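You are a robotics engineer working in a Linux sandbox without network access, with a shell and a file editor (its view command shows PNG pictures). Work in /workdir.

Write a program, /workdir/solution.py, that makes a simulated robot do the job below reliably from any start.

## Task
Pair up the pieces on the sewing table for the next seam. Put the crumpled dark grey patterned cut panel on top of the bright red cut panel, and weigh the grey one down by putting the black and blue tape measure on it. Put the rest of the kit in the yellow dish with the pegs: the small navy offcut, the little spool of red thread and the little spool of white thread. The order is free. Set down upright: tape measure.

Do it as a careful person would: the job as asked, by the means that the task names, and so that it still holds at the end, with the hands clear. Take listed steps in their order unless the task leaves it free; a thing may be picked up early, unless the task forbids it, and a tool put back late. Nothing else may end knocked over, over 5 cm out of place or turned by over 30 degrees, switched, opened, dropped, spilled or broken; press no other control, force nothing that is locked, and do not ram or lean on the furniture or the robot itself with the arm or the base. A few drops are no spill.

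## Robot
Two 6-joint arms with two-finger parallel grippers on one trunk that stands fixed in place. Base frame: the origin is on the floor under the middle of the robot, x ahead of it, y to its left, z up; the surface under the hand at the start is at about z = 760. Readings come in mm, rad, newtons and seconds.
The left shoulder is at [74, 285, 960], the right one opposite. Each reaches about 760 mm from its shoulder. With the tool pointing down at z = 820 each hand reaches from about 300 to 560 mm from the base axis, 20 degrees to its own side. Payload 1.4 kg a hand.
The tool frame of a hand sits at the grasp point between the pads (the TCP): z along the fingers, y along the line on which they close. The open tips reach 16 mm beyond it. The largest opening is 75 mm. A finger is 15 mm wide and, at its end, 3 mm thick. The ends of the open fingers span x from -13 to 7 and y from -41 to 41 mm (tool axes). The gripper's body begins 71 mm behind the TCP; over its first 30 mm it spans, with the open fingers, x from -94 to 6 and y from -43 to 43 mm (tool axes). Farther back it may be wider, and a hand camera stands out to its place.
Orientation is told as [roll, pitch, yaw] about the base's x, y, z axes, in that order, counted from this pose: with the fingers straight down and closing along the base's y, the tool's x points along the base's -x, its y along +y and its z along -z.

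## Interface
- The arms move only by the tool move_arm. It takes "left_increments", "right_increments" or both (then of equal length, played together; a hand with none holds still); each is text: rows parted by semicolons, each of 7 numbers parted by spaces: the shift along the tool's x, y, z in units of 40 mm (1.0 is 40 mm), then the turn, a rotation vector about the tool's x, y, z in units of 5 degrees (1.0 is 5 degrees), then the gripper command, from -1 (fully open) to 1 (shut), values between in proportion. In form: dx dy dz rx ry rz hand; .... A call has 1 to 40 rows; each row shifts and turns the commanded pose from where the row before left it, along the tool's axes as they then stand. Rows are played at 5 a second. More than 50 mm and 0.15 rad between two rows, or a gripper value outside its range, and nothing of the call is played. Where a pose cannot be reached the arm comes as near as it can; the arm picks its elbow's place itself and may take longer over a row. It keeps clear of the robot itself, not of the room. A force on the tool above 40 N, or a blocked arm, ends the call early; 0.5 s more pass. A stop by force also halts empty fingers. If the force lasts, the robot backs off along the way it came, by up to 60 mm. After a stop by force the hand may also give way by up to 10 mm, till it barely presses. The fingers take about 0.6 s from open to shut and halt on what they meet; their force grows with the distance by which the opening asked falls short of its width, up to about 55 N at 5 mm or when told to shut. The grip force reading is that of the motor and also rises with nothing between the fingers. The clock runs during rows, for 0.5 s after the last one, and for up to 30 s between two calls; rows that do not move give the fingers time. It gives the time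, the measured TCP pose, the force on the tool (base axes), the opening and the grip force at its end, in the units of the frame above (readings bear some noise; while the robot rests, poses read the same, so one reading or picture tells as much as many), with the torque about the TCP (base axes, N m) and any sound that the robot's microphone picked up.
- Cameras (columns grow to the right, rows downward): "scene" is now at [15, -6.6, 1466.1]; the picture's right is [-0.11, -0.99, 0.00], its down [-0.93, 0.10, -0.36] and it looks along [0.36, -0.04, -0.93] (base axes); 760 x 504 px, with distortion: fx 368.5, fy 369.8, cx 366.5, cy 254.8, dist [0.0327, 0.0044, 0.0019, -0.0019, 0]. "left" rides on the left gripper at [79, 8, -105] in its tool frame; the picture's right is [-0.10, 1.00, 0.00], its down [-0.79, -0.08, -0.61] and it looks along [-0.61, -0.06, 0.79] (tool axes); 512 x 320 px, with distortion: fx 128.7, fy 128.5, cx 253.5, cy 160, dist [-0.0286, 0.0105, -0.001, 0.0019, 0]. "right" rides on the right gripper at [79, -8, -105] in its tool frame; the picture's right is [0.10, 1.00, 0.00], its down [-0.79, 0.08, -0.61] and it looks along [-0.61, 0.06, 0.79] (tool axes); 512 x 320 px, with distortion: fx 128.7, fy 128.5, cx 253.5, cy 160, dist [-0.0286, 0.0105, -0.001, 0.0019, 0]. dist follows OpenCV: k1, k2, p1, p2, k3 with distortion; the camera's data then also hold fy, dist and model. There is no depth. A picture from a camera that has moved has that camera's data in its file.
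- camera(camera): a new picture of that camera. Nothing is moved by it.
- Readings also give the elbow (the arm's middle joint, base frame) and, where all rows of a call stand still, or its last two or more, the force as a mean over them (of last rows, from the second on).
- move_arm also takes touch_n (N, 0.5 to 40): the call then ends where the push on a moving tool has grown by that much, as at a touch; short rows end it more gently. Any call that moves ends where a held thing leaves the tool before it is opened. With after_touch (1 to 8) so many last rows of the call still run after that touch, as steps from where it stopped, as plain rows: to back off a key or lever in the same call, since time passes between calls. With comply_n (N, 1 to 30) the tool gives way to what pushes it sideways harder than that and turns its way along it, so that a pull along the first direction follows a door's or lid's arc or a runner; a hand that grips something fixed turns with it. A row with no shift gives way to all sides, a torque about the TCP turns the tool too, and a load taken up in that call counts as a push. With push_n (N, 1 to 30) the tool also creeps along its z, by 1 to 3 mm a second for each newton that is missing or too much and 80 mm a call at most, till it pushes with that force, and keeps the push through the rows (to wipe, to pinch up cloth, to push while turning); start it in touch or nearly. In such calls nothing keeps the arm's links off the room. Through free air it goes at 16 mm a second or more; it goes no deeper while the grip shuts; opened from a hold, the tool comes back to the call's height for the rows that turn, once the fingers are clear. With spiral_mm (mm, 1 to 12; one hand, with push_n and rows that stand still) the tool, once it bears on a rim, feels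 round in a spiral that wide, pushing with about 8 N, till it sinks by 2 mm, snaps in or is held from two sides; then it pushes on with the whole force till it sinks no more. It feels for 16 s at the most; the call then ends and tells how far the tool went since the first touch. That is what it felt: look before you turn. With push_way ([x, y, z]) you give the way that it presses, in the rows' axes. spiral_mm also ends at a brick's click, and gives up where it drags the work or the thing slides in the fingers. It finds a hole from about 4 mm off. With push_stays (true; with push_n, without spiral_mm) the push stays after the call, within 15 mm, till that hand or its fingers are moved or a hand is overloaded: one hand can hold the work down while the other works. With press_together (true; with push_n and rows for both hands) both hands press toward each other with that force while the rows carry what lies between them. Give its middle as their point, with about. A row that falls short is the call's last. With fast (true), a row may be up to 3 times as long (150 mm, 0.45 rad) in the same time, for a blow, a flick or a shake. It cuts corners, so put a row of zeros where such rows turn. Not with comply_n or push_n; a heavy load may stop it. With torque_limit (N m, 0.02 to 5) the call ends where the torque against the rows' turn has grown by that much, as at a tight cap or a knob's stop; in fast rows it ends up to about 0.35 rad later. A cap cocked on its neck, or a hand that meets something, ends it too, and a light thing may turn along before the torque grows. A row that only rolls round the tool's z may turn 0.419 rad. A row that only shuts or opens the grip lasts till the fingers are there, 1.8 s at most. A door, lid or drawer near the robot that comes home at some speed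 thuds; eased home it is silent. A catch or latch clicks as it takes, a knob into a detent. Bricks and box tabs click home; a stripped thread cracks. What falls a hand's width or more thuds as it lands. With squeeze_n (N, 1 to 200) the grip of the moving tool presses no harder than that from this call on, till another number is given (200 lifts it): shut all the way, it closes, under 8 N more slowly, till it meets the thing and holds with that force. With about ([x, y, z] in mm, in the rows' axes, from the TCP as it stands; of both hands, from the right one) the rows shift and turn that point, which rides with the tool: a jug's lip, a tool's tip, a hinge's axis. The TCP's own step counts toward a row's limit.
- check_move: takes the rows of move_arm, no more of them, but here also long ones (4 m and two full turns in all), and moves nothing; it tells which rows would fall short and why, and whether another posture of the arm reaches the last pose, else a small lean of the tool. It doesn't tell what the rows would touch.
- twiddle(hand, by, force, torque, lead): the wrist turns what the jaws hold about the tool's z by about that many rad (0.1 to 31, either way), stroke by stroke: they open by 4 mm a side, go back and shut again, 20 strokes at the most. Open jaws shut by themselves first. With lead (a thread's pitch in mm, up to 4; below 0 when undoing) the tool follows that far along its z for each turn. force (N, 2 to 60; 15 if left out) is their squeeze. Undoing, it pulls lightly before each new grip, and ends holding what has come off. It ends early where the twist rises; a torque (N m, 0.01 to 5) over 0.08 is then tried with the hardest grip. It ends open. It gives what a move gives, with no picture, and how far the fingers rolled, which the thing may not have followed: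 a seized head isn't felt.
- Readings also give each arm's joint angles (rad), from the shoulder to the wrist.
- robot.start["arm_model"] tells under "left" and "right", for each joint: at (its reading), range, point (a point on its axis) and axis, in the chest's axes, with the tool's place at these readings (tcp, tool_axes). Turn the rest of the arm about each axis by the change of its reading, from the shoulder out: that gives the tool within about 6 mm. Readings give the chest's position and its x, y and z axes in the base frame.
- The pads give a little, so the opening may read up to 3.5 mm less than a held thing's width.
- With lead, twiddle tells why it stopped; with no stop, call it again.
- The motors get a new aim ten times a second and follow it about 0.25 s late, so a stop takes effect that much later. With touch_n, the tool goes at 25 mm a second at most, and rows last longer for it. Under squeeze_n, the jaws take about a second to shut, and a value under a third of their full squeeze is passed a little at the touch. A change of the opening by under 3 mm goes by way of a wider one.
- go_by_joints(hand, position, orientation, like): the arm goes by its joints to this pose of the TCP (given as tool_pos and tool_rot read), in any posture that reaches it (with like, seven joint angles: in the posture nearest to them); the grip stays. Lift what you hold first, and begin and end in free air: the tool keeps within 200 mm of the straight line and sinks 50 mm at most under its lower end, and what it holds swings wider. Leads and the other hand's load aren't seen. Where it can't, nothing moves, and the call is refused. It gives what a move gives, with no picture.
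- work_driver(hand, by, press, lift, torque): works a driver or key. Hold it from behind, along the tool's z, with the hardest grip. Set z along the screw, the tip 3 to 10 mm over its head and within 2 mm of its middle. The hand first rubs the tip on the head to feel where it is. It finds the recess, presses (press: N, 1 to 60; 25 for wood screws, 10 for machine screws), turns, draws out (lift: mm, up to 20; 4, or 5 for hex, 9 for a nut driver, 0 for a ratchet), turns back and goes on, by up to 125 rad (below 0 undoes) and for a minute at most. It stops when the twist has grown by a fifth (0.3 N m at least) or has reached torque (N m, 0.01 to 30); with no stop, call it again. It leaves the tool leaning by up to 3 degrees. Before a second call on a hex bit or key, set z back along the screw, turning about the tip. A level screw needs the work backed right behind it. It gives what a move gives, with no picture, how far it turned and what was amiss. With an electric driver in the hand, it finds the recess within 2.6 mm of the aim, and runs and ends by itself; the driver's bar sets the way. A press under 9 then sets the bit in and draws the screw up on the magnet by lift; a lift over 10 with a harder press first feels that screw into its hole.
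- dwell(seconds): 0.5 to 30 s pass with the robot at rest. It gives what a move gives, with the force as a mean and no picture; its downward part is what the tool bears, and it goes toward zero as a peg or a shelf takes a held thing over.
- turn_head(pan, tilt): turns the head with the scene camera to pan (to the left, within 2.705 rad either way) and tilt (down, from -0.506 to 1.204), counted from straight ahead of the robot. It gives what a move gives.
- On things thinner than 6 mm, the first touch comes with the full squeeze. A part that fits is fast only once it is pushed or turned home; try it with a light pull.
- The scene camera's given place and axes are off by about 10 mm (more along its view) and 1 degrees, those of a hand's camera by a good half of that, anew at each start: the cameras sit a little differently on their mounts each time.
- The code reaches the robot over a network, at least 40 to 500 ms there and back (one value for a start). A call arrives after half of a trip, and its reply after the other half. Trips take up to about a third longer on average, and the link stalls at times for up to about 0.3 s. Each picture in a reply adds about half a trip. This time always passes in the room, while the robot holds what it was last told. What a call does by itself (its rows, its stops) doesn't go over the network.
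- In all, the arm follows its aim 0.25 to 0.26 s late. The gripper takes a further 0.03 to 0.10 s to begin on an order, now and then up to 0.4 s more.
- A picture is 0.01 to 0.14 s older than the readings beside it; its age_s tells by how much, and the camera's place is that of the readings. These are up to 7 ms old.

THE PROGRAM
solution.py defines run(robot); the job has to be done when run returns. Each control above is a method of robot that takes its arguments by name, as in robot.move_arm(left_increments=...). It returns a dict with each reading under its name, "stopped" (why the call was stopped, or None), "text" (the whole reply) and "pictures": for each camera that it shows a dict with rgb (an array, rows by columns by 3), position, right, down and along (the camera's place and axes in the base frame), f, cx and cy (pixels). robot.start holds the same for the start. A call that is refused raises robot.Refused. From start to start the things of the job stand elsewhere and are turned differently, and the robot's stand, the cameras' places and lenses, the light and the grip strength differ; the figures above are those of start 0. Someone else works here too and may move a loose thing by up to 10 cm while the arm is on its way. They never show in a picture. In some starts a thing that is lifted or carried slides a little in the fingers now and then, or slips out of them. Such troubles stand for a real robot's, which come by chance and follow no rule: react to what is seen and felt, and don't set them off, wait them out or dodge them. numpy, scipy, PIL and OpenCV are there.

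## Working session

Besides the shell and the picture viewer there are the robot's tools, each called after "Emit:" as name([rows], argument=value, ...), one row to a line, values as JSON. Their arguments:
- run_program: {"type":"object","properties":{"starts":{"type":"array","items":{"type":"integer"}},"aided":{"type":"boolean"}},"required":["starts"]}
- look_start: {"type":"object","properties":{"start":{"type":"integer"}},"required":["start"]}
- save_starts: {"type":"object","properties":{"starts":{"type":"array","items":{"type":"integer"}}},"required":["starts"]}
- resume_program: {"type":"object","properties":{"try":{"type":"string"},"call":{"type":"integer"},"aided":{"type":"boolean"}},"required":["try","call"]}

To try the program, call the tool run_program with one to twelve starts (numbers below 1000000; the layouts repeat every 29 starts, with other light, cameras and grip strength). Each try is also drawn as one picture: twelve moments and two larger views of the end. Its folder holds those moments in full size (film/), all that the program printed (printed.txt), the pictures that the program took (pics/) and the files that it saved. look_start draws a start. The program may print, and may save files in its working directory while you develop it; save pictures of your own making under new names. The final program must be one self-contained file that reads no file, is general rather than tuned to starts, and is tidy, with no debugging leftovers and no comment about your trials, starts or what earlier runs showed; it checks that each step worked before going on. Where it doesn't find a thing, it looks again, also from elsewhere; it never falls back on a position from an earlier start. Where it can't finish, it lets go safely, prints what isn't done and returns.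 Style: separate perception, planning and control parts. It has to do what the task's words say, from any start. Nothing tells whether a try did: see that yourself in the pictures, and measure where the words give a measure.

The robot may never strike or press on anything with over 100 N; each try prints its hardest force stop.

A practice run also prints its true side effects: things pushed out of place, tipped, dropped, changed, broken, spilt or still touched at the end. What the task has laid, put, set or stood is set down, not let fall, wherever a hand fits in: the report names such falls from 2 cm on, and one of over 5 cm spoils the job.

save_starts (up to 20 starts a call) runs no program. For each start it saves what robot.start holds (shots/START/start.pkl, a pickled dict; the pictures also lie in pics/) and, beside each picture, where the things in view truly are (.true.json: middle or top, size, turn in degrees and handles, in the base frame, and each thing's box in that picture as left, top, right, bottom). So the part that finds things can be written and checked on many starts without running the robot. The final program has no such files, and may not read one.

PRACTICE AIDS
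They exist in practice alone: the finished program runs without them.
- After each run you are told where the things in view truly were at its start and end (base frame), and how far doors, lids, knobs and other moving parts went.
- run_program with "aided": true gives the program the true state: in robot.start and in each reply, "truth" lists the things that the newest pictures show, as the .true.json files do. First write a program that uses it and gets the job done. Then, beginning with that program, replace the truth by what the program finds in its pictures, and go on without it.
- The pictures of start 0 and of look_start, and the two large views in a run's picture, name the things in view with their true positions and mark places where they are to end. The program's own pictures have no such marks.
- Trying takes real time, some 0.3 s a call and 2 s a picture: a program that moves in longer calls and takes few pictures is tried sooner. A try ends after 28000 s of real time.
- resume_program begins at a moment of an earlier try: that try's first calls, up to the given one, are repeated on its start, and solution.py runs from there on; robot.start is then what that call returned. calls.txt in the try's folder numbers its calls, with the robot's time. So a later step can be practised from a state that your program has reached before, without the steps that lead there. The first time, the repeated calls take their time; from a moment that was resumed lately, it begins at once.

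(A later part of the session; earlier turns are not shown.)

```bash
cd /workdir && cat src/c_plan.py
```

```text
# ======================================================================================
# Planning
# ======================================================================================

MACHINE_FRONT = 85.0     # free depth behind the seam, at any height
CLUTTER_FRONT = 45.0     # free depth behind the seam, close to the table
CLUTTER_HEIGHT = 50.0
OWN_SPACE = 395.0        # the radius that a folded arm sweeps
SHOULDER_RADIUS = 95.0
HOVER = 80.0             # the rise over a grasp from which the hand takes its first look
CARRY = 50.0             # the rise of its second look, at which things are also carried
CLASH = 100.0            # the risk from which a pose counts as touching something
DRAPE_LEAD = 44.0        # how far ahead of the fingers the middle of a draped panel comes to lie
DRAPE_SIZE = (170.0, 65.0)


@dataclass(frozen=True)
class Grip:
    """How a thing is held: the openings to take and to leave it, the squeeze, its widths when held."""
    taking: float
    leaving: float
    squeeze: float
    widths: tuple


GRIPS = {GREY: Grip(42, 42, 200, (0.8, 14)), OFFCUT: Grip(42, 35, 200, (0.8, 14)),
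         TAPE: Grip(75, 60, 200, (22, 73)), **dict.fromkeys(THREADS, Grip(60, 42, 25, (21, 47)))}


class Kinematics:
    """Closed-form inverse kinematics of one arm, with the sizes from the robot's own model."""

    JOINT_MARGIN = 0.07
    LEAST_BEND = 0.36

    def __init__(self, start, hand):
        model = start["arm_model"][hand]
        point = np.array(model["point"]) + start["chest position"]
        axis, angle = np.array(model["axis"]), np.array(model["at"])
        wrist = point[5] + axis[5] * ((point[4] - point[5]) @ axis[5])
        upper, fore = point[3] - point[1], point[4] - point[3]
        self.hand = hand
        self.base = np.array([*point[0, :2], point[1, 2]])
        self.shoulder = np.linalg.norm(point[1] - self.base)
        self.upper, self.fore = np.linalg.norm(upper), np.linalg.norm(fore)
        self.neck = np.linalg.norm(wrist - point[4])
        self.wrist = (wrist - model["tcp"] - start["chest position"]) @ np.array(model["tool_axes"])
        self.straight_elbow = angle[3] - np.arccos(unit(upper) @ unit(fore))
        self.limits = np.array(model["range"])[[0, 1, 3, 4, 5, 6]]

    def azimuth(self, position):
        return bearing(position[..., :3] - self.base)

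    def solve(self, poses):
        """Whether each pose is reached, and points on the wrist, whose motor juts out ahead."""
        axes = tool_axes(poses)
        wrist = poses[..., :3] + axes @ self.wrist
        azimuth = self.azimuth(wrist)
        out, across = heading(azimuth), heading(azimuth + 90)
        sideways = (axes[..., 2] * across).sum(-1)
        neck = unit(axes[..., 2] - sideways[..., None] * across)
        ahead = np.cross(neck, across)
        knuckle = wrist - self.neck * neck
        radius = ((knuckle - self.base) * out).sum(-1) - self.shoulder
        height = knuckle[..., 2] - self.base[2]
        cosine = (radius**2 + height**2 - self.upper**2 - self.fore**2) / (2 * self.upper * self.fore)
        bend = np.arccos(np.clip(cosine, -1, 1))
        lift = np.arctan2(radius, height) - np.arctan2(
            self.fore * np.sin(bend), self.upper + self.fore * np.cos(bend))
        elbow = bend + self.straight_elbow
        pitch = np.pi - np.arctan2((neck * out).sum(-1), -neck[..., 2]) - lift - elbow
        spin = np.arctan2(-(axes[..., 1] * ahead).sum(-1), -(axes[..., 0] * ahead).sum(-1))
        side = SIDE[self.hand]
        joints = np.stack([-side * np.radians(azimuth), lift, elbow, pitch,
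                           np.pi / 2 + side * np.arcsin(sideways), side * spin], -1)
        slack = np.minimum(joints - self.limits[:, 0], self.limits[:, 1] - joints).min(-1)
        reached = (slack > self.JOINT_MARGIN) & (bend > self.LEAST_BEND)
        outline = [wrist + reach * ahead + 33 * way
                   for reach in (50, 100) for way in (neck, -neck, across, -across)]
        return reached, np.stack(outline + [knuckle + 45 * ahead], -2)

    def folded(self, azimuth, radius=240.0):
        """A pose high over the table and close to the arm's base."""
        position = self.base + radius * heading(azimuth)
        return np.array([*position[:2], TABLE_Z + 215, azimuth, 0, 0])

    @property
    def parked(self):
        return self.folded(80.0 * SIDE[self.hand])


def finger_points(opening):
    return np.array([[x, side * (opening / 2 + thickness), z]
                     for z, back, full in ((16, -13, 3), (0, -25, 7), (-20, -42, 11), (-45, -65, 16))
                     for x in np.linspace(7, back, 3) for side in (-1, 1) for thickness in (0, full)])


def body_points(opening):
    """Points on the gripper's body and on its camera."""
    half = max(45, opening / 2 + 21)
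    body = itertools.product((6, -27, -60, -94), np.linspace(-half, half, 5), (-71, -101))
    motor = itertools.product((-9, -79), (-30, 30), (-135, -170, -200))
    camera = itertools.product((72, 102), (-22, 0, 22), (-100, -130))
    return np.array([*body, *motor, *camera, (35, 0, -130), (10, 0, -145)])


def backed_off(poses, rise):
    """Poses raised by rise, half way between straight up and back along the fingers."""
    way = UP - tool_axes(poses)[..., 2]
    return shifted(poses, rise * way / way[..., 2:])


def line(start, end, step=25.0, turn=6.0):
    """Poses evenly spaced from start (left out) to end."""
    change = end - start
    count = max(1, np.linalg.norm(change[:3]) / step, np.abs(change[3:]).sum() / turn)
    return start + np.linspace(0, 1, int(np.ceil(count)) + 1)[1:, None] * change


class Space:
    """What an arm has to keep clear of: the robot, the machine and the things that aren't ignored."""

    def __init__(self, arm, table, ignored=()):
        self.arm, self.seam = arm, table.seam
        self.things = [thing for name, thing in table.things.items() if name not in ignored]

    def risk(self, poses, opening, load=None):
        """Zero for roomy poses, growing as gaps get narrow, infinite for those out of reach."""
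        reached, wrist = self.arm.solve(poses)
        fingers = placed(finger_points(opening), poses)
        if load is not None:
            fingers = np.concatenate([fingers, poses[..., None, :3] + load], -2)
        body = placed(body_points(opening), poses)
        whole = np.concatenate([fingers, body, wrist], -2)
        from_base = np.linalg.norm((whole - self.arm.base)[..., :2], axis=-1)
        depth = np.where(from_base > OWN_SPACE, self.seam.depth(whole), -np.inf)
        gaps = [(MOUNT.distance(whole), 8, 25), (from_base - SHOULDER_RADIUS, 0, 25),
                (body[..., 2] - TABLE_Z, 10, 30), (MACHINE_FRONT - depth, 0, 45),
                (np.maximum(CLUTTER_FRONT - depth, whole[..., 2] - TABLE_Z - CLUTTER_HEIGHT), -30, 15)]
        for thing in self.things:
            gaps += [(thing.distance(fingers), -2, 14), (thing.distance(body), 4, 25)]
        risk = np.where(reached, 0.0, np.inf)
        for gap, least, roomy in gaps:
            narrow = np.maximum(roomy - gap.min(-1), 0) / (roomy - least)
            risk = risk + np.where(narrow > 1, CLASH * narrow, 10 * narrow**2)
        return risk

    def cost(self, poses, opening, rise):
        """What speaks against coming down to each pose: risk, little reach to spare, a twisted wrist."""
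        cost = np.full(len(poses), np.inf)
        reached = self.arm.solve(poses)[0]
        if not reached.any():
            return cost
        poses = poses[reached]
        azimuth = self.arm.azimuth(poses)
        risk = np.max([self.risk(backed_off(poses, h), opening) for h in np.linspace(0, rise, 4)], 0)
        for spare, h in itertools.product((10, 25), (0, rise)):
            risk += 2.0 * ~self.arm.solve(shifted(backed_off(poses, h), spare * heading(azimuth)))[0]
        twist = np.abs(poses[:, 3] - azimuth) / 60 + np.abs(poses[:, 4] - 12) / 15 + np.abs(poses[:, 5]) / 4
        cost[reached] = np.where(risk < CLASH, risk + twist, np.inf)
        return cost

    def route(self, start, goal, opening, load=None):
        """The waypoints of a short and roomy way to goal, low if there is a load; or None."""
        first, last = self.arm.azimuth(start), self.arm.azimuth(goal)
        stops = 2 + int(abs(last - first) // 30)
        middle = (start + goal) / 2
        across = unit(np.cross(UP, (goal - start)[:3]))
        ways = [[]] + [[shifted(start, rise * UP), shifted(middle, rise * UP + aside * across),
                        shifted(goal, rise * UP)]
                       for rise in (0, 20, 40, 70) for aside in (-100, -50, 0, 50, 100)]
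        for late in (0.1, 0.25, 0.4, 0.55):
            low, high = start + late * (goal - start), start + (late + 0.15) * (goal - start)
            low[2], high[2] = start[2], goal[2]
            ways.append([low, high])
        for radius, a, b in itertools.product((240, 300), (0, 1), (0, 1)):
            ways.append([self.arm.folded(azimuth, radius)
                         for azimuth in np.linspace(first, last, stops)[a:stops - b]])
        allowed = max(CLASH, *(self.risk(np.array([start, goal]), opening, load) + 20))
        best, best_cost = None, np.inf
        for way in ways:
            corners = [start, *way, goal]
            poses = np.concatenate([line(a, b, 15) for a, b in zip(corners, corners[1:])])
            risk = self.risk(poses, opening, load)
            height = 0 if load is None else poses[:, 2].max() + poses[:, 2].mean()
            cost = risk.sum() + 0.2 * len(poses) + 0.1 * height
            if risk.max() < allowed and cost < best_cost:
                best, best_cost = corners[1:], cost
        return best


def load_points(thing, seat):
    """Points round the foot of a held thing, from the TCP, with room for sag and sway."""
    if thing.name in CLOTHS:
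        return ring(30, -32, range(0, 360, 45))
    foot = seat[2] - max(thing.size[1:]) / 2 - 5
    return np.concatenate([ring(thing.size[0] / 2 + margin, foot, range(0, 360, 20)) for margin in (-12, 8)])


def unwound(arm, poses):
    """The poses with their yaws brought within half a turn of the arm's own way."""
    azimuth = arm.azimuth(poses)
    return np.column_stack([poses[:, :3], azimuth + wrap(poses[:, 3] - azimuth), poses[:, 4:]])


def pose_grid(arm, spots, yaws, leans, rolls=(0,)):
    """All poses at the spots with these angles, and the index of the spot of each."""
    rows = np.array([[index, *spot, *angles] for (index, spot), angles
                     in itertools.product(enumerate(spots), itertools.product(yaws, leans, rolls))], float)
    return unwound(arm, rows[:, 1:]), rows[:, 0].astype(int)


def at_height(points, height):
    return points * [1, 1, 0] + (TABLE_Z + height) * UP


# ---- Ways to take hold of each kind of thing: poses, and a cost for each ----

LEANS = range(0, 56, 5)
TAPE_LEANS = range(-40, 51, 5)
ANY_YAW = range(0, 360, 15)


def panel_grasps(arm, panel, table):
    """Pinches on the panel's middle line, near an end that has no red under it."""
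    options = []
    for yaw in (panel.yaw, panel.yaw + 180):
        along = panel.cover @ heading(yaw)
        inset = min(33, panel.size[0] / 2)
        spot = panel.cover[np.argsort(np.abs(along - np.percentile(along, 1) - inset))[:300]].mean(0)
        poses, _ = pose_grid(arm, [at_height(spot, TIP_REACH)], yaw + np.arange(-90, 91, 15), LEANS)
        on_red = table.things[RED].margin(spot) > -15
        options.append((poses, np.abs(wrap(poses[:, 3] - yaw)) / 5 + (np.inf if on_red else 0)))
    return [np.concatenate(part) for part in zip(*options)]


def offcut_grasps(arm, offcut, table):
    spots = offcut.centre + 18 * lattice(1, 1, 0) @ level_axes(offcut.yaw)
    off_centre = np.linalg.norm(spots - offcut.centre, axis=1)
    poses, index = pose_grid(arm, at_height(spots, TIP_REACH), offcut.yaw + np.array(ANY_YAW), LEANS[::2])
    spot_cost = off_centre * (0.3 + 2 * (offcut.margin(spots) < 8))
    return poses, spot_cost[index] + np.abs(wrap(poses[:, 3] - offcut.yaw, 90)) / 15 + poses[:, 4] / 10


def tape_grasps(arm, tape, table):
    """Across its flat sides; one that lies is taken by its rim, from over its round top."""
    if not tape.upright:
        spot = tape.centre + 3 * UP - 3 * heading(tape.yaw + 90)
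        poses, _ = pose_grid(arm, [spot], (tape.yaw - 90, tape.yaw + 90), TAPE_LEANS)
        return poses, np.zeros(len(poses))
    yaws = [tape.yaw + half + skew for half in (0, 180) for skew in (-12, 0, 12)]
    spots = [tape.centre + along * heading(tape.yaw) for along in (0, -12, 12)]
    poses, index = pose_grid(arm, spots, yaws, TAPE_LEANS[4:], (-20, -10, 0, 10, 20))
    return poses, np.abs(wrap(poses[:, 3] - tape.yaw, 180)) / 4 + 8 * (index > 0)


def spool_grasps(arm, spool, table):
    """The hand aims short, the more the more it leans, so that its fingers cross the spool's middle."""
    if not spool.upright:
        yaws = [spool.yaw + half + skew for half in (0, 180) for skew in (-20, 0, 20, 90)]
        poses, _ = pose_grid(arm, [spool.centre + 6 * UP], yaws, LEANS, (-12, 0, 12))
        skew = np.abs(wrap(poses[:, 3] - spool.yaw, 180))
        return shifted(poses, -4 * heading(poses[:, 3])), np.minimum(skew / 6, 5)
    yaws = arm.azimuth(spool.centre) + np.arange(-120, 121, 10)
    poses, index = pose_grid(arm, [spool.centre + 6 * UP] * 3, yaws, LEANS[2:])
    short = 3 + 0.1 * poses[:, 4] + 4 * index
    return shifted(poses, -short[:, None] * heading(poses[:, 3])), 6.0 * index


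# ---- Ways to set each kind of thing down ----


def drape_path(release):
    """From where the panel hangs free, down and backward to where it is let go."""
    ahead = heading(release[..., 3])
    return [shifted(release, forward * ahead + rise * UP) for forward, rise in ((70, 150), (62, 75), (0, 0))]


def panel_releases(arm, panel, table):
    """Drapes that leave the panel over the middle of the red one."""
    red = table.things[RED]
    middles = [red.centre + (x, y, 0) for x in (-30, -15, 0, 15, 30) for y in (-20, 0, 20)]
    poses, _ = pose_grid(arm, at_height(np.array(middles), 35), ANY_YAW, (5, 15, 25))
    shares = np.array(list(itertools.product(np.linspace(-0.45, 0.45, 7), (-0.4, 0, 0.4), [0])))
    draped = poses[:, None, :3] + shares * (*DRAPE_SIZE, 0) @ level_axes(poses[:, 3])
    outside = ramp(red.margin(draped), 5, -15).mean(-1)
    cost = 25 * outside + np.linalg.norm(poses[:, :2] - red.centre[:2], axis=1) / 8
    poses[:, :3] -= DRAPE_LEAD * heading(poses[:, 3])
    space = Space(arm, table, CLOTHS)
    risk = np.max([space.risk(stage, 0) for stage in drape_path(poses)[:-1]], 0)
    return poses, cost + np.where(risk < CLASH, risk, np.inf)


def tape_releases(arm, tape, table):
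    """Places with grey all round them and red under that."""
    grey, red = table.things[GREY], table.things[RED]
    spots = grey.centre + 8 * lattice(7, 4, 0) @ level_axes(grey.yaw)
    near = np.linalg.norm((spots[:, None] - grey.cover)[..., :2], axis=-1) < 38
    bare = 1 - near.sum(-1) / near.sum(-1).max()
    off_centre = np.linalg.norm(spots - grey.centre, axis=1)
    cost = 30 * bare + 15 * ramp(red.margin(spots), 25, -10) + off_centre / 8 + (off_centre / 9)**2
    best = np.argsort(cost)[[0, 1, 2, 4, 6, 9, 12, 16, 20, 25, 30, 40]]
    poses, index = pose_grid(arm, at_height(spots[best], TAPE_SIZE[2] / 2 + 4), ANY_YAW, TAPE_LEANS)
    return poses, cost[best][index]


def dish_spots(dish, offsets, height):
    return dish.centre + np.array(offsets) @ level_axes(dish.yaw)[:2] + (height - DISH_SIZE[2] / 2) * UP


def offcut_releases(arm, offcut, table):
    """Over the middle of the dish, with the fingers opening along it."""
    dish = table.things[DISH]
    spots = dish_spots(dish, [(0, 0)], 39)
    poses, _ = pose_grid(arm, spots, dish.yaw + np.array(ANY_YAW), LEANS)
    return poses, np.abs(wrap(poses[:, 3] - dish.yaw - 90, 180)) / 15 + poses[:, 4] / 10


def spool_releases(arm, spool, table):
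    """Over the gaps between the pegs, on the side away from the other spool, wherever that is."""
    dish = table.things[DISH]
    offsets = np.array(list(itertools.product((-23, -17, 0, 17, 23), (-12, 12))))
    spots = dish_spots(dish, offsets, PEG_TOPS + spool.size[2] / 2)
    cost = 3.0 * (np.abs(offsets[:, 0]) > 20)
    for name in THREADS.keys() & table.things.keys() - {spool.name}:
        gap = np.linalg.norm((spots - table.things[name].centre)[:, :2], axis=1)
        cost += 40 * ramp(gap, 48, 20) + (gap.max() - gap) / 8
    poses, index = pose_grid(arm, spots, dish.yaw + np.array(ANY_YAW), LEANS)
    return poses, cost[index] + (not spool.upright) * np.abs(wrap(poses[:, 3] - dish.yaw, 180)) / 30


WAYS = {GREY: (panel_grasps, panel_releases), TAPE: (tape_grasps, tape_releases),
        OFFCUT: (offcut_grasps, offcut_releases), **dict.fromkeys(THREADS, (spool_grasps, spool_releases))}


@dataclass
class Plan:
    """One hand's poses to take and to leave a thing.

    seat is the thing's centre in the hand's level axes; stop is a place on the way, if it goes only there.
    """
    hand: str
    grasp: np.ndarray
    release: np.ndarray
    seat: np.ndarray
    cost: float
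    stop: Thing = None


def seat_of(thing, pose):
    return np.zeros(3) if thing.name in CLOTHS else level_axes(pose[3]) @ (thing.centre - pose[:3]) * [1, 0, 1]


def leaving_leans(thing, grasps):
    """A rigid thing is left at the lean at which it was taken; a lying tape measure is tipped onto its foot."""
    if thing.name == TAPE and not thing.upright:
        return grasps[:, 4] - 85 * np.sign(wrap(grasps[:, 3] - thing.yaw))
    return grasps[:, 4]


def carried_along(arm, grasps, thing, stop):
    """Where each grasp ends up when the thing is brought to stop."""
    poses = grasps + np.array([0, 0, 0, stop.yaw - thing.yaw, 0, 0])
    poses[:, :3] = stop.centre + thing.local(grasps[:, :3]) @ level_axes(stop.yaw)
    return unwound(arm, poses)


def plan_move(arm, name, table, stop=None, like=None, held=False):
    """The best way for one arm to bring a thing to its goal, or to a stop on the way; or None.

    With like, an earlier plan, it keeps close to that; once the thing is held, to its very grasp.
    """
    thing, grip = table.things[name], GRIPS[name]
    find_grasps, find_releases = WAYS[name]
    space = Space(arm, table, (name, *CLOTHS))
    if held:
        grasps, grasp_costs = like.grasp[None], np.zeros(1)
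    else:
        grasps, grasp_costs = find_grasps(arm, thing, table)
        grasp_costs = grasp_costs + space.cost(grasps, grip.taking, HOVER)
        grasps, grasp_costs = grasps[np.isfinite(grasp_costs)], grasp_costs[np.isfinite(grasp_costs)]
        if not len(grasps):
            return None
    seat = like.seat if held else seat_of(thing, grasps[grasp_costs.argmin()])
    if stop:
        releases = carried_along(arm, grasps, thing, stop)
        release_costs, matching = 0.0, np.eye(len(grasps), dtype=bool)
    else:
        releases, release_costs = find_releases(arm, thing, table)
        releases = shifted(releases, -seat @ level_axes(releases[:, 3]))
        matching = (leaving_leans(thing, grasps)[:, None] == releases[:, 4]) | (name in CLOTHS)
        wanted = matching.any(0)
        releases, release_costs, matching = releases[wanted], release_costs[wanted], matching[:, wanted]
        space = Space(arm, table, (name, GOALS[name], *CLOTHS))
        if not len(releases):
            return None
    release_costs = release_costs + space.cost(releases, grip.leaving, HOVER)
    if like:
        grasp_costs += np.abs(grasps - like.grasp)[:, 3:].sum(1) / 4
        release_costs += np.abs(releases - like.release).sum(1) / 40
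    costs = np.where(matching, grasp_costs[:, None] + release_costs, np.inf)
    i, j = np.unravel_index(costs.argmin(), costs.shape)
    return Plan(arm.hand, grasps[i], releases[j], seat, costs[i, j], stop) if np.isfinite(costs[i, j]) else None


def best_plan(arms, name, table, stop=None):
    plans = [plan_move(arm, name, table, stop) for arm in arms]
    return min(filter(None, plans), key=lambda plan: plan.cost, default=None)


def plan_detour(arms, name, table):
    """A move to a free place from which one of the hands can bring the thing on to its goal; or None."""
    thing = table.things[name]
    middle = at_height((thing.centre + table.things[GOALS[name]].centre) / 2, thing.size[2] / 2)
    spots = middle + 50 * lattice(3, 4, 0) @ level_axes(bearing(table.seam.normal))
    room = np.min([other.distance(spots) for other in table.things.values() if other is not thing], 0)
    on_board = np.abs(table.seam.depth(spots) + BOARD_DEPTH / 2) < BOARD_DEPTH / 2 - 45
    if RED in table.things:
        on_board &= (spots - table.things[RED].centre) @ np.cross(table.seam.normal, UP) > 0
    spots = sorted(spots[on_board & (room > 50)], key=lambda spot: np.linalg.norm(spot - middle))
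    for spot, turn in itertools.product(spots[:4], (0, 45, -45, 90, -90, 135, -135)):
        stop = replace(thing, centre=spot, yaw=thing.yaw + turn)
        plan = best_plan(arms, name, table, stop)
        onward = (Table(table.seam, table.things | {name: replace(stop, yaw=stop.yaw + miss)}) for miss in (-15, 15))
        if plan and all(best_plan(arms, name, later) for later in onward):
            return plan
    return None


def plan_pull(space, grasp):
    """Up, back and a little to the left, which draws the panel out from under its neighbours."""
    back, left = -heading(grasp[3]), np.cross(UP, space.seam.normal)
    paths = [np.array([shifted(grasp, share * length * back + 10 * left + rise * UP)
                       for share, rise in ((0.3, 50), (0.9, 100), (1, 165))]) for length in (85, 55, 25, 0)]
    return min(paths, key=lambda path: min(space.risk(path, 0).max(), 1000) // 10)


def plan_look(arms, table, point):
    """The arm, and the pose for it, that give a good view of a point; None if there is none."""
    options = []
    for arm in arms:
        spots = [at_height(point + ahead * heading(arm.azimuth(point)), 130) for ahead in (0, 60, -60, -120)]
        poses, index = pose_grid(arm, spots, ANY_YAW, (0, 15, 30, 45))
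        costs = Space(arm, table).cost(poses, FULL_OPENING, 0) + 3 * index
        options.append((costs.min(), arm.hand, poses[costs.argmin()]))
    cost, hand, pose = min(options, key=lambda option: option[0])
    return (hand, pose) if np.isfinite(cost) else None


def is_in_place(name, table):
    """Whether a thing is seen where the job wants it."""
    thing, goal = table.things.get(name), table.things.get(GOALS[name])
    if not (thing and goal):
        return False
    if name == GREY:
        return (goal.margin(thing.cover) > -8).mean() > 0.55
    if name == TAPE:
        return thing.upright and goal.margin(thing.centre) > 3
    if name == OFFCUT:
        return goal.margin(thing.centre) > 10 and (goal.margin(thing.cover) > -12).mean() > 0.85
    return goal.margin(thing.centre) > 0
```

```bash
cd /workdir && cat src/d_control.py
```

```text
# ======================================================================================
# Control
# ======================================================================================


class StepFailed(Exception):
    """A step did not work out; the job looks again before it goes on."""


class Link:
    """The robot, with its latest readings."""

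    def __init__(self, robot):
        self.robot = robot
        self.readings = robot.start

    def call(self, control, **arguments):
        try:
            self.readings = control(**arguments)
        except self.robot.Refused as refusal:
            raise StepFailed(f"a move was refused: {refusal}") from refusal

    def move(self, rows, **options):
        """Plays rows of equal number, given for each hand."""
        texts = {f"{hand}_increments": "; ".join(" ".join(f"{v:.5f}" for v in row) for row in part)
                 for hand, part in rows.items()}
        self.call(self.robot.move_arm, **texts, **options)

    def move_by_joints(self, hand, pose):
        angles = Rotation.from_matrix(tool_axes(pose) @ FINGERS_DOWN).as_euler("xyz")
        self.call(self.robot.go_by_joints, hand=hand, position=pose[:3].tolist(), orientation=angles.tolist())

    def turn_head(self, pan, tilt):
        self.robot.turn_head(pan=pan, tilt=tilt)

    def picture(self, camera):
        return self.robot.camera(camera=camera)["pictures"][camera]


class Arm:
    """Moves one hand, and keeps track of the pose that it was last told."""

    MOST_ROWS = 40

    def __init__(self, link, hand):
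        self.link, self.hand = link, hand
        self.kinematics = Kinematics(link.readings, hand)
        self.command = self.pose
        self.opening = FULL_OPENING

    def reading(self, name):
        return np.array(self.link.readings[f"{self.hand}_{name}"])

    @property
    def pose(self):
        position = self.reading("tool_pos")
        axes = Rotation.from_euler("xyz", self.reading("tool_rot")).as_matrix() @ FINGERS_DOWN
        return pose_of(position, axes, self.kinematics.azimuth(position))

    @property
    def width(self):
        return float(self.reading("gripper_width"))

    def row(self, start, end):
        axes = tool_axes(start)
        turn = Rotation.from_matrix(axes.T @ tool_axes(end)).as_rotvec(degrees=True)
        return [*((end - start)[:3] @ axes / 40), *(turn / 5), 1 - 2 * self.opening / FULL_OPENING]

    def play(self, poses, **options):
        for first in range(0, len(poses), self.MOST_ROWS):
            part = [self.command, *poses[first:first + self.MOST_ROWS]]
            self.link.move({self.hand: [self.row(a, b) for a, b in zip(part, part[1:])]}, **options)
            reply = self.link.readings
            if reply["stopped"] or "short by" in reply["text"]:
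                self.command = self.pose
                raise StepFailed(reply["stopped"] or f"the {self.hand} arm fell short")
            self.command = np.array(part[-1], float)

    def path(self, waypoints, speed):
        """One pose for each row of a way through the waypoints at speed (mm a second)."""
        corners = [self.command, *waypoints]
        return np.concatenate([line(a, b, speed / 5, 7.5) for a, b in zip(corners, corners[1:])])

    def move(self, *waypoints, speed=150.0):
        self.play(self.path(waypoints, speed))

    def settle(self, target, level=False):
        """Goes to target and makes up for the lag of the soft joints; with level, not for that in height."""
        self.move(target, speed=75)
        for _ in range(2):
            miss = (target - self.pose)[:3] * [1, 1, not level]
            aim = shifted(self.command, 0.9 * miss)
            if not (2.5 < np.linalg.norm(miss) < 25 and self.kinematics.solve(aim)[0]):
                break
            self.move(aim, speed=75)

    def touch_down(self, lowest, step, press):
        """Lowers the hand in steps, till it stops following and its command lies press under it."""
        while self.pose[2] > lowest and self.pose[2] - self.command[2] < press + 12:
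            height = self.pose[2]
            self.move(shifted(self.command, -step * UP))
            if height - self.pose[2] < 0.4 * step and self.pose[2] - self.command[2] > press:
                break

    def grip(self, opening, **options):
        self.opening = opening
        self.play([self.command], **options)

    def holds(self, grip):
        return self.opening == 0 and grip.widths[0] < self.width < grip.widths[1]

    def travel(self, space, goal, load=None, share=1.0):
        """Goes through free air to goal, or a share of the way, round whatever stands there."""
        waypoints = space.route(self.command, goal, max(self.opening, self.width), load)
        if waypoints is None:
            raise StepFailed(f"the {self.hand} arm has no free way")
        poses = self.path(waypoints, 200 if load is None else 120)
        self.play(poses[:max(round(share * len(poses)), 1)])
        lag = np.abs(self.pose - self.command)
        if lag[:3].max() > 25 or lag[3:].max() > 6:
            self.command = self.pose
            raise StepFailed(f"the {self.hand} arm did not get there")

    def withdraw(self, rise):
        """Draws the hand back and up, as far as the arm's reach allows."""
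        for share in (1, 0.6, 0.3):
            goal = backed_off(self.command, share * rise)
            if self.kinematics.solve(goal)[0]:
                return self.move(goal, speed=75)

    def park(self, space=None):
        """Draws the hand in, high over the table, and swings it out of the head camera's view."""
        arm = self.kinematics
        if np.allclose(self.command, arm.parked):
            return
        waypoints = space and space.route(self.command, arm.parked, self.opening)
        swing = np.linspace(arm.azimuth(self.command), arm.parked[3], 5)
        try:
            self.move(*(waypoints or map(arm.folded, swing)), speed=200)
        except StepFailed:
            if not self.link.readings["stopped"]:
                self.link.move_by_joints(self.hand, arm.folded(arm.azimuth(self.command)))
                self.command = arm.folded(arm.azimuth(self.command))
            raise
```

```bash
cd /workdir && cat src/e_job.py
```

```text
# ======================================================================================
# The job
# ======================================================================================


class Scout:
    """Takes the pictures and keeps the table's state up to date."""

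    HEAD_POSES = ((0.0, 1.05), (-0.4, 1.15), (0.45, 1.15))
    SAME_PLACE = 38.0    # the most by which the head's and a hand's camera disagree

    def __init__(self, link, arms):
        self.link, self.arms = link, arms
        self.table = None
        self.correction = np.zeros(3)
        self.head = None
        self.first_views = {hand: (Picture(link.readings["pictures"][hand]), arms[hand].pose) for hand in arms}
        self.camera_shifts = {}

    def clear_view(self):
        """Parks both arms; the first time, each hand's camera also finds its own place."""
        for hand, arm in self.arms.items():
            arm.park(self.table and Space(arm.kinematics, self.table))
            if hand not in self.camera_shifts:
                views = [self.first_views[hand], (Picture(self.link.picture(hand)), arm.pose)]
                self.camera_shifts[hand] = camera_shift(views)

    def overview(self, head):
        if head != self.head:
            self.link.turn_head(*head)
            self.head = head
        return Picture(self.link.picture("scene"), self.correction)

    def close_up(self, arm):
        return Picture(self.link.picture(arm.hand), tool_axes(arm.pose) @ self.camera_shifts[arm.hand])

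    def survey(self):
        """Looks over the whole table, and again from elsewhere for whatever doesn't show."""
        self.clear_view()
        seen = set()
        for head in self.HEAD_POSES:
            picture = self.overview(head)
            seam = self.table.seam if self.table else find_seam(picture)
            if seam is None:
                continue
            self.table = self.table or Table(seam, {})
            for name, thing in find_all(picture, self.table).items():
                if name not in seen:
                    seen.add(name)
                    self.note(thing)
            if not self.missing(seen):
                break
        if not self.table:
            raise StepFailed("the sewing table is not in view")
        for name in self.missing(seen):
            self.search(name)
        return self.table

    def missing(self, seen):
        """What was not seen, but for cloth that lies under what belongs on it."""
        covered = {name for name, sign in ((RED, GREY), (GREY, TAPE), (OFFCUT, OFFCUT))
                   if is_in_place(sign, self.table)}
        return sorted({*GOALS, *GOALS.values()} - seen - covered)

    def note(self, thing):
        """What lies in the dish goes with it; a cloth that the head sees only in part keeps its outline."""
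        things = self.table.things
        known = things.get(thing.name)
        for name in GOALS:
            if GOALS[name] == thing.name == DISH and is_in_place(name, self.table):
                things[name] = things[name].moved(thing.centre - known.centre)
        partial = (known and thing.name in CLOTHS and not thing.seen_close
                   and len(thing.cover) < 0.9 * len(known.cover)
                   and (known.margin(thing.cover) > -15).mean() > 0.8)
        if not partial:
            things[thing.name] = thing

    def inspect(self, name, point, last):
        """Looks for a thing round a point with a hand's camera."""
        view = plan_look([arm.kinematics for arm in self.arms.values()], self.table, point)
        if view is None:
            return None
        arm = self.arms[view[0]]
        arm.opening = FULL_OPENING
        arm.travel(Space(arm.kinematics, self.table), view[1])
        thing = find_close(self.close_up(arm), self.table, name, point, 200, last)
        if thing:
            self.note(thing)
        self.clear_view()
        return thing

    def search(self, name):
        """Tries a thing's last place, and then the whole board, from close up."""
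        things, seam = self.table.things, self.table.seam
        last = things.pop(name, None)
        if last and self.inspect(name, last.centre, last):
            return
        goal = things.get(GOALS.get(name))
        board = [seam.normal * (seam.offset - 130) + along * np.cross(UP, seam.normal)
                 for along in range(-500, 501, 250)]
        for point in ([goal.centre] if goal else []) + board:
            if self.inspect(name, point, None):
                return

    def sight(self, arm, name):
        """Finds a thing from the hand over it, as far round its last place as it may have been moved."""
        known = self.table.things[name]
        radius = 135 + (known.size[0] / 2 if name in CLOTHS else 0)
        thing = find_close(self.close_up(arm), self.table, name, known.centre, radius, known)
        if thing is None:
            raise StepFailed(f"the {name} does not show from the {arm.hand} hand")
        shift = (thing.centre - known.centre) * [1, 1, 0]
        turn = wrap(thing.yaw - known.yaw, 180) if name == TAPE else 0
        if np.linalg.norm(shift) < self.SAME_PLACE and abs(turn) < 25 and thing.upright == known.upright:
            thing.yaw -= 0.5 * turn
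            if not known.seen_close and name != GREY and np.allclose(thing.size, known.size, rtol=0.15):
                self.recalibrate(shift)
        self.note(thing)

    def recalibrate(self, shift):
        """Brings the head camera's places toward those that the hands' cameras give."""
        step = shift * (0.5 if self.correction.any() else 1.0)
        self.correction += step
        self.table.correct(step)


class Transfer:
    """One hand brings one thing to its goal."""

    def __init__(self, scout, arm, name, plan):
        self.scout, self.arm, self.name, self.plan = scout, arm, name, plan
        self.table, self.grip = scout.table, GRIPS[name]
        self.load = None

    def space(self, *ignored):
        return Space(self.arm.kinematics, self.table, ignored)

    @property
    def thing(self):
        return self.table.things[self.name]

    def replan(self, held=False):
        plan = plan_move(self.arm.kinematics, self.name, self.table, self.plan.stop, self.plan, held)
        if plan is None:
            raise StepFailed(f"the {self.arm.hand} arm has no safe way to move the {self.name}")
        self.plan = plan

    def check_hold(self):
        if not self.arm.holds(self.grip):
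            raise StepFailed(f"the {self.name} is not between the fingers")

    def carry_out(self):
        """A thing that was taken and not set down by touch has to be found anew."""
        try:
            self.home_in()
            self.take()
            if self.name == GREY:
                self.drape()
            else:
                self.carry()
                self.lower(self.plan.release)
            self.let_go()
        except StepFailed:
            self.give_up()
            raise
        finally:
            if self.load is not None:
                del self.table.things[self.name]

    def home_in(self):
        """Comes down over the thing in two stages; at each it looks and corrects till it is in line."""
        self.arm.opening = self.grip.taking
        rise = HOVER
        for _ in range(7):
            aim = self.plan.grasp
            self.arm.travel(self.space(), backed_off(aim, rise))
            self.scout.sight(self.arm, self.name)
            self.replan()
            off = np.linalg.norm(self.plan.grasp - aim)
            if rise == CARRY and off < (20 if self.name in CLOTHS else 12):
                return
            rise = CARRY if off < 30 else HOVER
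        raise StepFailed(f"the {self.name} does not stay in one place")

    def take(self):
        arm, grasp = self.arm, self.plan.grasp
        arm.move(backed_off(grasp, CARRY - 5), speed=75)
        if self.name in CLOTHS:
            arm.settle(shifted(grasp, 10 * UP))
            arm.touch_down(grasp[2] - 14, step=5, press=4)
            arm.move(shifted(arm.command, -8 * UP))
        else:
            if not self.thing.upright:
                arm.settle(backed_off(grasp, 35))
            arm.settle(grasp)
        self.note_seat(seat_of(self.thing, arm.pose))
        arm.grip(0, squeeze_n=self.grip.squeeze)
        self.check_hold()

    def note_seat(self, seat):
        self.plan.seat, self.load = seat, load_points(self.thing, seat)

    def drape(self):
        space = self.space(*CLOTHS)
        hanging, *laying = drape_path(self.plan.release)
        self.arm.move(*plan_pull(space, self.plan.grasp), speed=90)
        self.arm.travel(space, hanging, self.load)
        self.check_hold()
        self.arm.move(*laying, speed=75)

    def carry(self):
        """Brings the thing over its goal, low over the table."""
        self.arm.move(backed_off(self.plan.grasp, CARRY), speed=75)
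        if self.name == TAPE and self.thing.upright:
            self.carry_tape()
        elif GOALS[self.name] == DISH and not self.plan.stop:
            self.carry_to_dish()
        else:
            self.approach()

    def approach(self, share=1.0):
        """The tape measure comes in over the folds of the panels, which it would push along."""
        self.check_hold()
        release = self.plan.release
        over_panels = self.name == TAPE and not self.plan.stop
        above = shifted(release, 74 * UP) if over_panels else backed_off(release, 32)
        self.arm.travel(self.space(self.name, OFFCUT), above, self.load, share)
        self.check_hold()

    def carry_tape(self):
        """Watches how the tape measure sits in the fingers; one that slides at once is taken anew."""
        if self.tape_slide() > 15:
            raise StepFailed(f"the {TAPE} slid in the fingers")
        for share in (0.4, 1.0):
            self.replan(held=True)
            self.approach(share)
            slide = self.tape_slide()
            if slide > 6:
                self.arm.move(shifted(self.arm.command, slide * UP), speed=75)
        self.replan(held=True)
        self.approach()

    def tape_slide(self):
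        """How far the tape measure has sunk in the fingers since the last look."""
        self.check_hold()
        seat, before = find_held_tape(self.scout.close_up(self.arm), self.arm.pose), self.plan.seat[2]
        if seat is not None:
            self.note_seat(seat)
        return before - self.plan.seat[2]

    def carry_to_dish(self):
        """Looks at the dish from over it, and follows it if it was moved."""
        for _ in range(3):
            self.approach()
            before = self.table.things[DISH].centre
            self.scout.sight(self.arm, DISH)
            self.replan(held=True)
            if np.linalg.norm(self.table.things[DISH].centre - before) < 25:
                return self.approach()
        raise StepFailed("the dish does not stay in one place")

    def lower(self, pose):
        """Lowers the held thing until it bears on what is under it; the tape measure flattens the folds."""
        arm = self.arm
        if self.name in CLOTHS:
            return arm.settle(pose)
        rise, step, press = (30, 6, 9) if self.name == TAPE else (10, 4, 5)
        arm.settle(shifted(pose, rise * UP), level=True)
        arm.touch_down(pose[2] - 22, step, press)
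        self.check_hold()
        centre = arm.pose[:3] + self.plan.seat @ level_axes(pose[3])
        dish = self.table.things.get(DISH)
        floor = PEG_TOPS if dish and dish.margin(centre) > 0 else 0.0
        self.table.things[self.name] = replace(self.thing, centre=centre, floor=floor)
        self.load = None

    def let_go(self):
        self.arm.grip(max(self.grip.leaving, min(self.arm.width + 15, FULL_OPENING)))
        self.arm.withdraw(HOVER)

    def give_up(self):
        """Sets down what the hand still holds, and draws the hand clear."""
        arm = self.arm
        if arm.opening == 0 and arm.width > self.grip.widths[0]:
            try:
                if np.linalg.norm((arm.pose - self.plan.grasp)[:3]) > 15:
                    self.lower(self.go_back())
            finally:
                self.let_go()
        else:
            arm.withdraw(max(TABLE_Z + 115 - arm.command[2], 10))
            arm.grip(self.grip.taking)

    def go_back(self):
        """Carries the thing back if there is a way; gives the pose at which to set it down."""
        grasp = self.plan.grasp
        sunk = 10 if self.name in CLOTHS else seat_of(self.thing, grasp)[2] - self.plan.seat[2]
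        place = shifted(grasp, sunk * UP)
        try:
            self.arm.travel(self.space(self.name), backed_off(place, 32), self.load)
        except StepFailed:
            place = shifted(self.arm.command, (place - self.arm.command)[2] * UP)
        return place


class Job:
    TRIES = 6

    def __init__(self, robot):
        link = Link(robot)
        self.arms = {hand: Arm(link, hand) for hand in SIDE}
        self.scout = Scout(link, self.arms)
        self.tries = dict.fromkeys(GOALS, 0)
        self.undone = list(GOALS)

    def next_transfer(self, table):
        """The first step that is still to do and can be done now."""
        for name in self.undone:
            waiting = {TAPE: GREY in self.undone, GREY: TAPE not in self.undone}.get(name)
            if waiting or self.tries[name] >= self.TRIES or not {name, GOALS[name]} <= table.things.keys():
                continue
            arms = [arm.kinematics for arm in self.arms.values()]
            plan = best_plan(arms, name, table) or (name not in CLOTHS and plan_detour(arms, name, table))
            if plan:
                self.tries[name] += 1
                return Transfer(self.scout, self.arms[plan.hand], name, plan)
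        return None

    def carry_out(self):
        """Looks, does one step, and looks again, until a look shows nothing more that it can do."""
        failed_looks = 0
        while failed_looks < 3:
            try:
                failed_looks += 1
                table = self.scout.survey()
                failed_looks = 0
                self.undone = [name for name in GOALS if not is_in_place(name, table)]
                transfer = self.next_transfer(table)
                if transfer is None:
                    break
                transfer.carry_out()
            except StepFailed as failure:
                print(f"Looking again: {failure}")
        for name in self.undone:
            print(f"Not done: the {name} is not {'in' if GOALS[name] == DISH else 'on'} the {GOALS[name]}.")


def run(robot):
    Job(robot).carry_out()
```

```bash
cd /workdir && ls; ls runs 2>/dev/null | tail -30; cat dev/e_trouble.py; cat dev/rep.py; sed -n 200,220p src/b_perceive.py
```

```text
build.sh
dev
old
pics
runs
shots
solution.py
src
start0
view
010_start21
010_start7
011_start10
011_start13
011_start22
011_start25
011_start5
011_start9
012_start17
012_start21
012_start25
012_start9
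013_start21
014_start21
015_start12
015_start25
016_start14
016_start16
017_start127
017_start131
017_start134
017_start135
017_start136
017_start139
017_start140
017_start142
017_start143
017_start144
018_start206
018_start210

# practice only: provoke the recoveries
_n={}
def _first(k):
    _n[k]=_n.get(k,0)+1; return _n[k]
_app=Transfer.approach
def _app2(s,share=1.0):
    if _first(s.name)==1:
        if s.name==OFFCUT:
            _app(s,0.3); s.arm.grip(40); s.arm.grip(0)
        else:
            p=s.arm.command.copy();sp=s.space(s.name)
            p=min([np.array([*p[:5],r]) for r in(58,-58)],key=lambda p:sp.risk(p[None],75)[0])
            s.arm.move(p); s.arm.grip(75); s.arm.move(shifted(p,-60*tool_axes(p)[:,2])); p=s.arm.command.copy();p[5]=0; s.arm.move(shifted(p,40*UP)); s.arm.grip(0)
    _app(s,share)
Transfer.approach=_app2
_dr=Transfer.drape
def _dr2(s):
    if _first('grey')==1:
        space=s.space(*CLOTHS);s.arm.move(*plan_pull(space,s.plan.grasp),speed=90);s.arm.travel(space,drape_path(s.plan.release)[0],s.load,0.4);s.arm.grip(40);s.arm.grip(0);s.check_hold()
    _dr(s)
Transfer.drape=_dr2
from dev.util import *
import re
def changes(L):
    last={};out={}
    for i,c,p,t,o in pics(L):
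        k=0;sp=[x for x in t or [] if x['name']=='thread spool']
        for x in t or []:
            n=x['name']
            if n=='thread spool':
                if len(sp)<2: continue
                n=['redS','whiteS'][k];k+=1
            elif n not in('tape measure','peg dish','navy offcut','grey cut panel','red cut panel'): continue
            v=np.array([*x['centre'],x.get('tilt',0)])
            if n in last and np.abs(v-last[n]).max()>3 and (c=='scene' or n=='peg dish'): out.setdefault(i,[]).append('%s %s tilt %d yaw %s'%(n[:6],[int(a) for a in v[:3]],v[3],x.get('yaw')))
            if c=='scene' or n=='peg dish': last[n]=v
    return out
if __name__=='__main__':
  for r in sorted(glob.glob('runs/'+sys.argv[1])):
    print('==',r);L=load(r);ev=[(i,' TRUE '+'; '.join(v)) for i,v in changes(L).items()]
    for l in open(r+'/trace.txt'):
        i=int(l.split()[0]);l=re.sub(r'\.\d(?=[ \],])|array|np.float64|(?<=\d)\.(?=[ \],])|(?<=\.\d\d)\d+','',l[len(str(i)):].rstrip());l=re.sub(' +',' ',l).replace(' ,',',')
        if re.match(r' (%s)'%(sys.argv[2] if sys.argv[2:] else 'STEP|SIGHT|TEXT'),l): ev.append((i,l[:330 if 'SURV' in l else 170]))
    lo,hi=map(int,sys.argv[3:5]) if sys.argv[3:] else (0,1e9)
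    for i,l in sorted(ev,key=lambda e:e[0]):
        if lo<=i<=hi: print(i,l,sep='')
        return None
    near = [part for part in parts if np.linalg.norm(part.mean(0) - parts[0].mean(0)) < 170]
    return cloth(RED, np.concatenate(near), 34)


def find_grey_panel(picture, area):
    """Once it has been laid on the board, it stands in higher folds."""
    for points in sized(patches(picture, area, "grey", 8, 26), 1800, 25000):
        if picture.sample(points, "navy").mean() < 0.4:
            if area.seam.depth(points).mean() > -40:
                return cloth(GREY, points, 26)
            view = picture.position - points
            return cloth(GREY, points + 14 * view / view[:, 2:], 56)
    return None


def find_offcut(picture, area, least=1000):
    """The largest patch that is evenly navy, as the tape measure's case is not."""
    for points in sized(patches(picture, area, "navy", 3, 18), least, 8000):
        navy, blue = picture.sample(points, "navy", "blue")
        if navy.mean() > 0.88 and np.ptp(np.percentile(blue, (15, 85))) < 0.35:
```

```bash
cd /workdir && OMP_NUM_THREADS=1 python -m dev.rep '018*' 'STEP|TEXT' | cut -c1-260 | head -150
```

```text
== runs/018_start206
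6 STEP navy offcut Plan r [ 339 -186 776 0 0 0] [ 343 -326 799 -0 0 0] c2
24 TEXT >> Looking again: the navy offcut is not between the fingers
26 TRUE navy o [343, -229, 761] tilt 0 yaw None
26 STEP navy offcut Plan r [ 338 -229 776 9 0 0] [ 339 -333 799 0 0 0] c2
48 TRUE navy o [348, -334, 784] tilt 0 yaw None
61 STEP grey panel Plan l [587 141 776 -0 40 0] [349 57 795 -45 15 0] c5
77 TEXT >> Looking again: the grey panel is not between the fingers
80 TRUE grey c [482, 95, 773] tilt 0 yaw None
80 STEP grey panel Plan l [ 510 90 776 -139 0 0] [349 57 795 -45 15 0] c15
92 TEXT None | ['left hand out of reach, approached as far as the arm can: row 8 (row 8: joint 4 at its end (1 is at the shoulder); short by 19 mm and 0 rad)', "left joints
93 TEXT None | ['left hand out of reach, approached as far as the arm can: row 15 (row 15: joint 4 at its end (1 is at the shoulder); short by 22 mm and 0.12 rad)', "left j
98 TEXT >> Looking again: the left arm fell short
100 TRUE grey c [288, 172, 770] tilt 0 yaw None; red cu [378, 31, 769] tilt 0 yaw None
100 STEP grey panel Plan l [ 312 190 776 -141 5 0] [335 50 795 -45 15 0] c3
118 TRUE grey c [363, 41, 794] tilt 0 yaw None; red cu [354, 53, 767] tilt 0 yaw None
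118 STEP tape measure Plan r [ 475 -199 792 88 10 0] [362 48 796 45 10 0] c2
135 TEXT >> Looking again: the tape measure is not between the fingers
137 TRUE tape m [491, -214, 793] tilt 1 yaw 88.0
137 STEP tape measure Plan r [ 490 -217 792 96 10 0] [360 46 796 45 10 0] c2
162 TRUE grey c [371, 34, 780] tilt 0 yaw None; tape m [405, 9, 780] tilt 91 yaw 47.0
162 STEP tape measure Plan l [406 10 780 46 -35 0] [362 44 800 -45 50 0] c14
165 TEXT >> Looking again: the left arm has no free way
167 STEP tape measure Plan l [407 6 780 46 -35 0] [363 41 800 -45 50 0] c14
170 TEXT >> Looking again: the left arm has no free way
172 STEP tape measure Plan l [407 5 780 46 -35 0] [363 39 800 -45 50 0] c14
175 TEXT >> Looking again: the left arm has no free way
177 STEP tape measure Plan l [407 4 780 46 -35 0] [364 39 800 -45 50 0] c14
180 TEXT >> Looking again: the left arm has no free way
182 STEP red spool Plan r [ 461 -325 788 -4 10 0] [ 324 -355 802 -15 10 0] c0
198 TEXT >> Looking again: the red spool is not between the fingers
200 TRUE redS [457, -277, 774] tilt 90 yaw 12.0
200 STEP red spool Plan r [ 450 -278 780 -77 10 0] [ 326 -346 794 -90 10 0] c3
222 TRUE navy o [350, -329, 780] tilt 0 yaw None; redS [337, -361, 782] tilt 77 yaw 7.0
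222 STEP white spool Plan r [ 527 -304 788 -1 25 0] [ 350 -313 802 45 25 0] c4
238 TEXT >> Looking again: the white spool is not between the fingers
240 TRUE whiteS [527, -301, 781] tilt 0 yaw 6.0
240 STEP white spool Plan r [ 519 -300 788 0 25 0] [ 349 -314 802 45 25 0] c3
261 TRUE navy o [351, -327, 776] tilt 0 yaw None; whiteS [364, -316, 797] tilt 8 yaw 55.0
261 TEXT >> Not done: the tape measure is not on the grey panel.
261 TEXT >> real 1226
== runs/018_start210
6 STEP navy offcut Plan r [ 291 -153 776 90 0 0] [ 341 -455 799 -0 0 0] c3
24 TEXT >> Looking again: the navy offcut is not between the fingers
26 TRUE navy o [303, -237, 762] tilt 0 yaw None
26 STEP navy offcut Plan r [ 301 -245 776 -18 0 0] [ 334 -451 799 0 0 0] c3
48 TRUE navy o [335, -444, 776] tilt 0 yaw None
48 STEP grey panel Plan l [521 186 776 -0 40 0] [298 112 795 -60 15 0] c6
65 TEXT >> Looking again: the grey panel is not between the fingers
67 TRUE grey c [415, 135, 774] tilt 0 yaw None
67 STEP tape measure Plan r [ 443 -233 792 60 25 0] [396 134 796 45 25 0] c11
84 TEXT >> Looking again: the tape measure is not between the fingers
86 TRUE tape m [458, -260, 793] tilt 1 yaw -106.0
86 STEP tape measure Plan r [ 449 -262 792 70 25 0] [395 131 796 45 25 0] c11
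115 TRUE grey c [419, 139, 768] tilt 0 yaw None; tape m [407, 143, 796] tilt 2 yaw -130.0
115 STEP red spool Plan r [ 462 -381 788 -11 20 0] [ 311 -432 802 -45 20 0] c3
131 TEXT >> Looking again: the red spool is not between the fingers
133 TRUE redS [476, -314, 774] tilt 90 yaw -18.0
133 STEP red spool Plan r [ 470 -316 780 68 15 -12] [ 317 -426 794 -90 15 0] c6
155 TRUE redS [322, -439, 787] tilt 90 yaw 0.0
155 STEP white spool Plan r [ 405 -638 788 -44 10 0] [ 340 -467 802 -45 10 0] c13
167 TEXT None | ['right hand out of reach, approached as far as the arm can: row 2 (row 2: joint 4 at its end (1 is at the shoulder); short by 19 mm and 0 rad)', "right join
168 TEXT >> Looking again: the right arm fell short
170 TRUE whiteS [417, -661, 774] tilt 90 yaw -168.0
170 STEP white spool Plan r [ 418 -660 780 -77 20 0] [ 341 -461 794 -60 20 0] c16
192 TRUE navy o [340, -441, 771] tilt 0 yaw None; redS [314, -437, 778] tilt 90 yaw 0.0; whiteS [360, -481, 782] tilt 104 yaw -143.0
192 TEXT >> real 676
```

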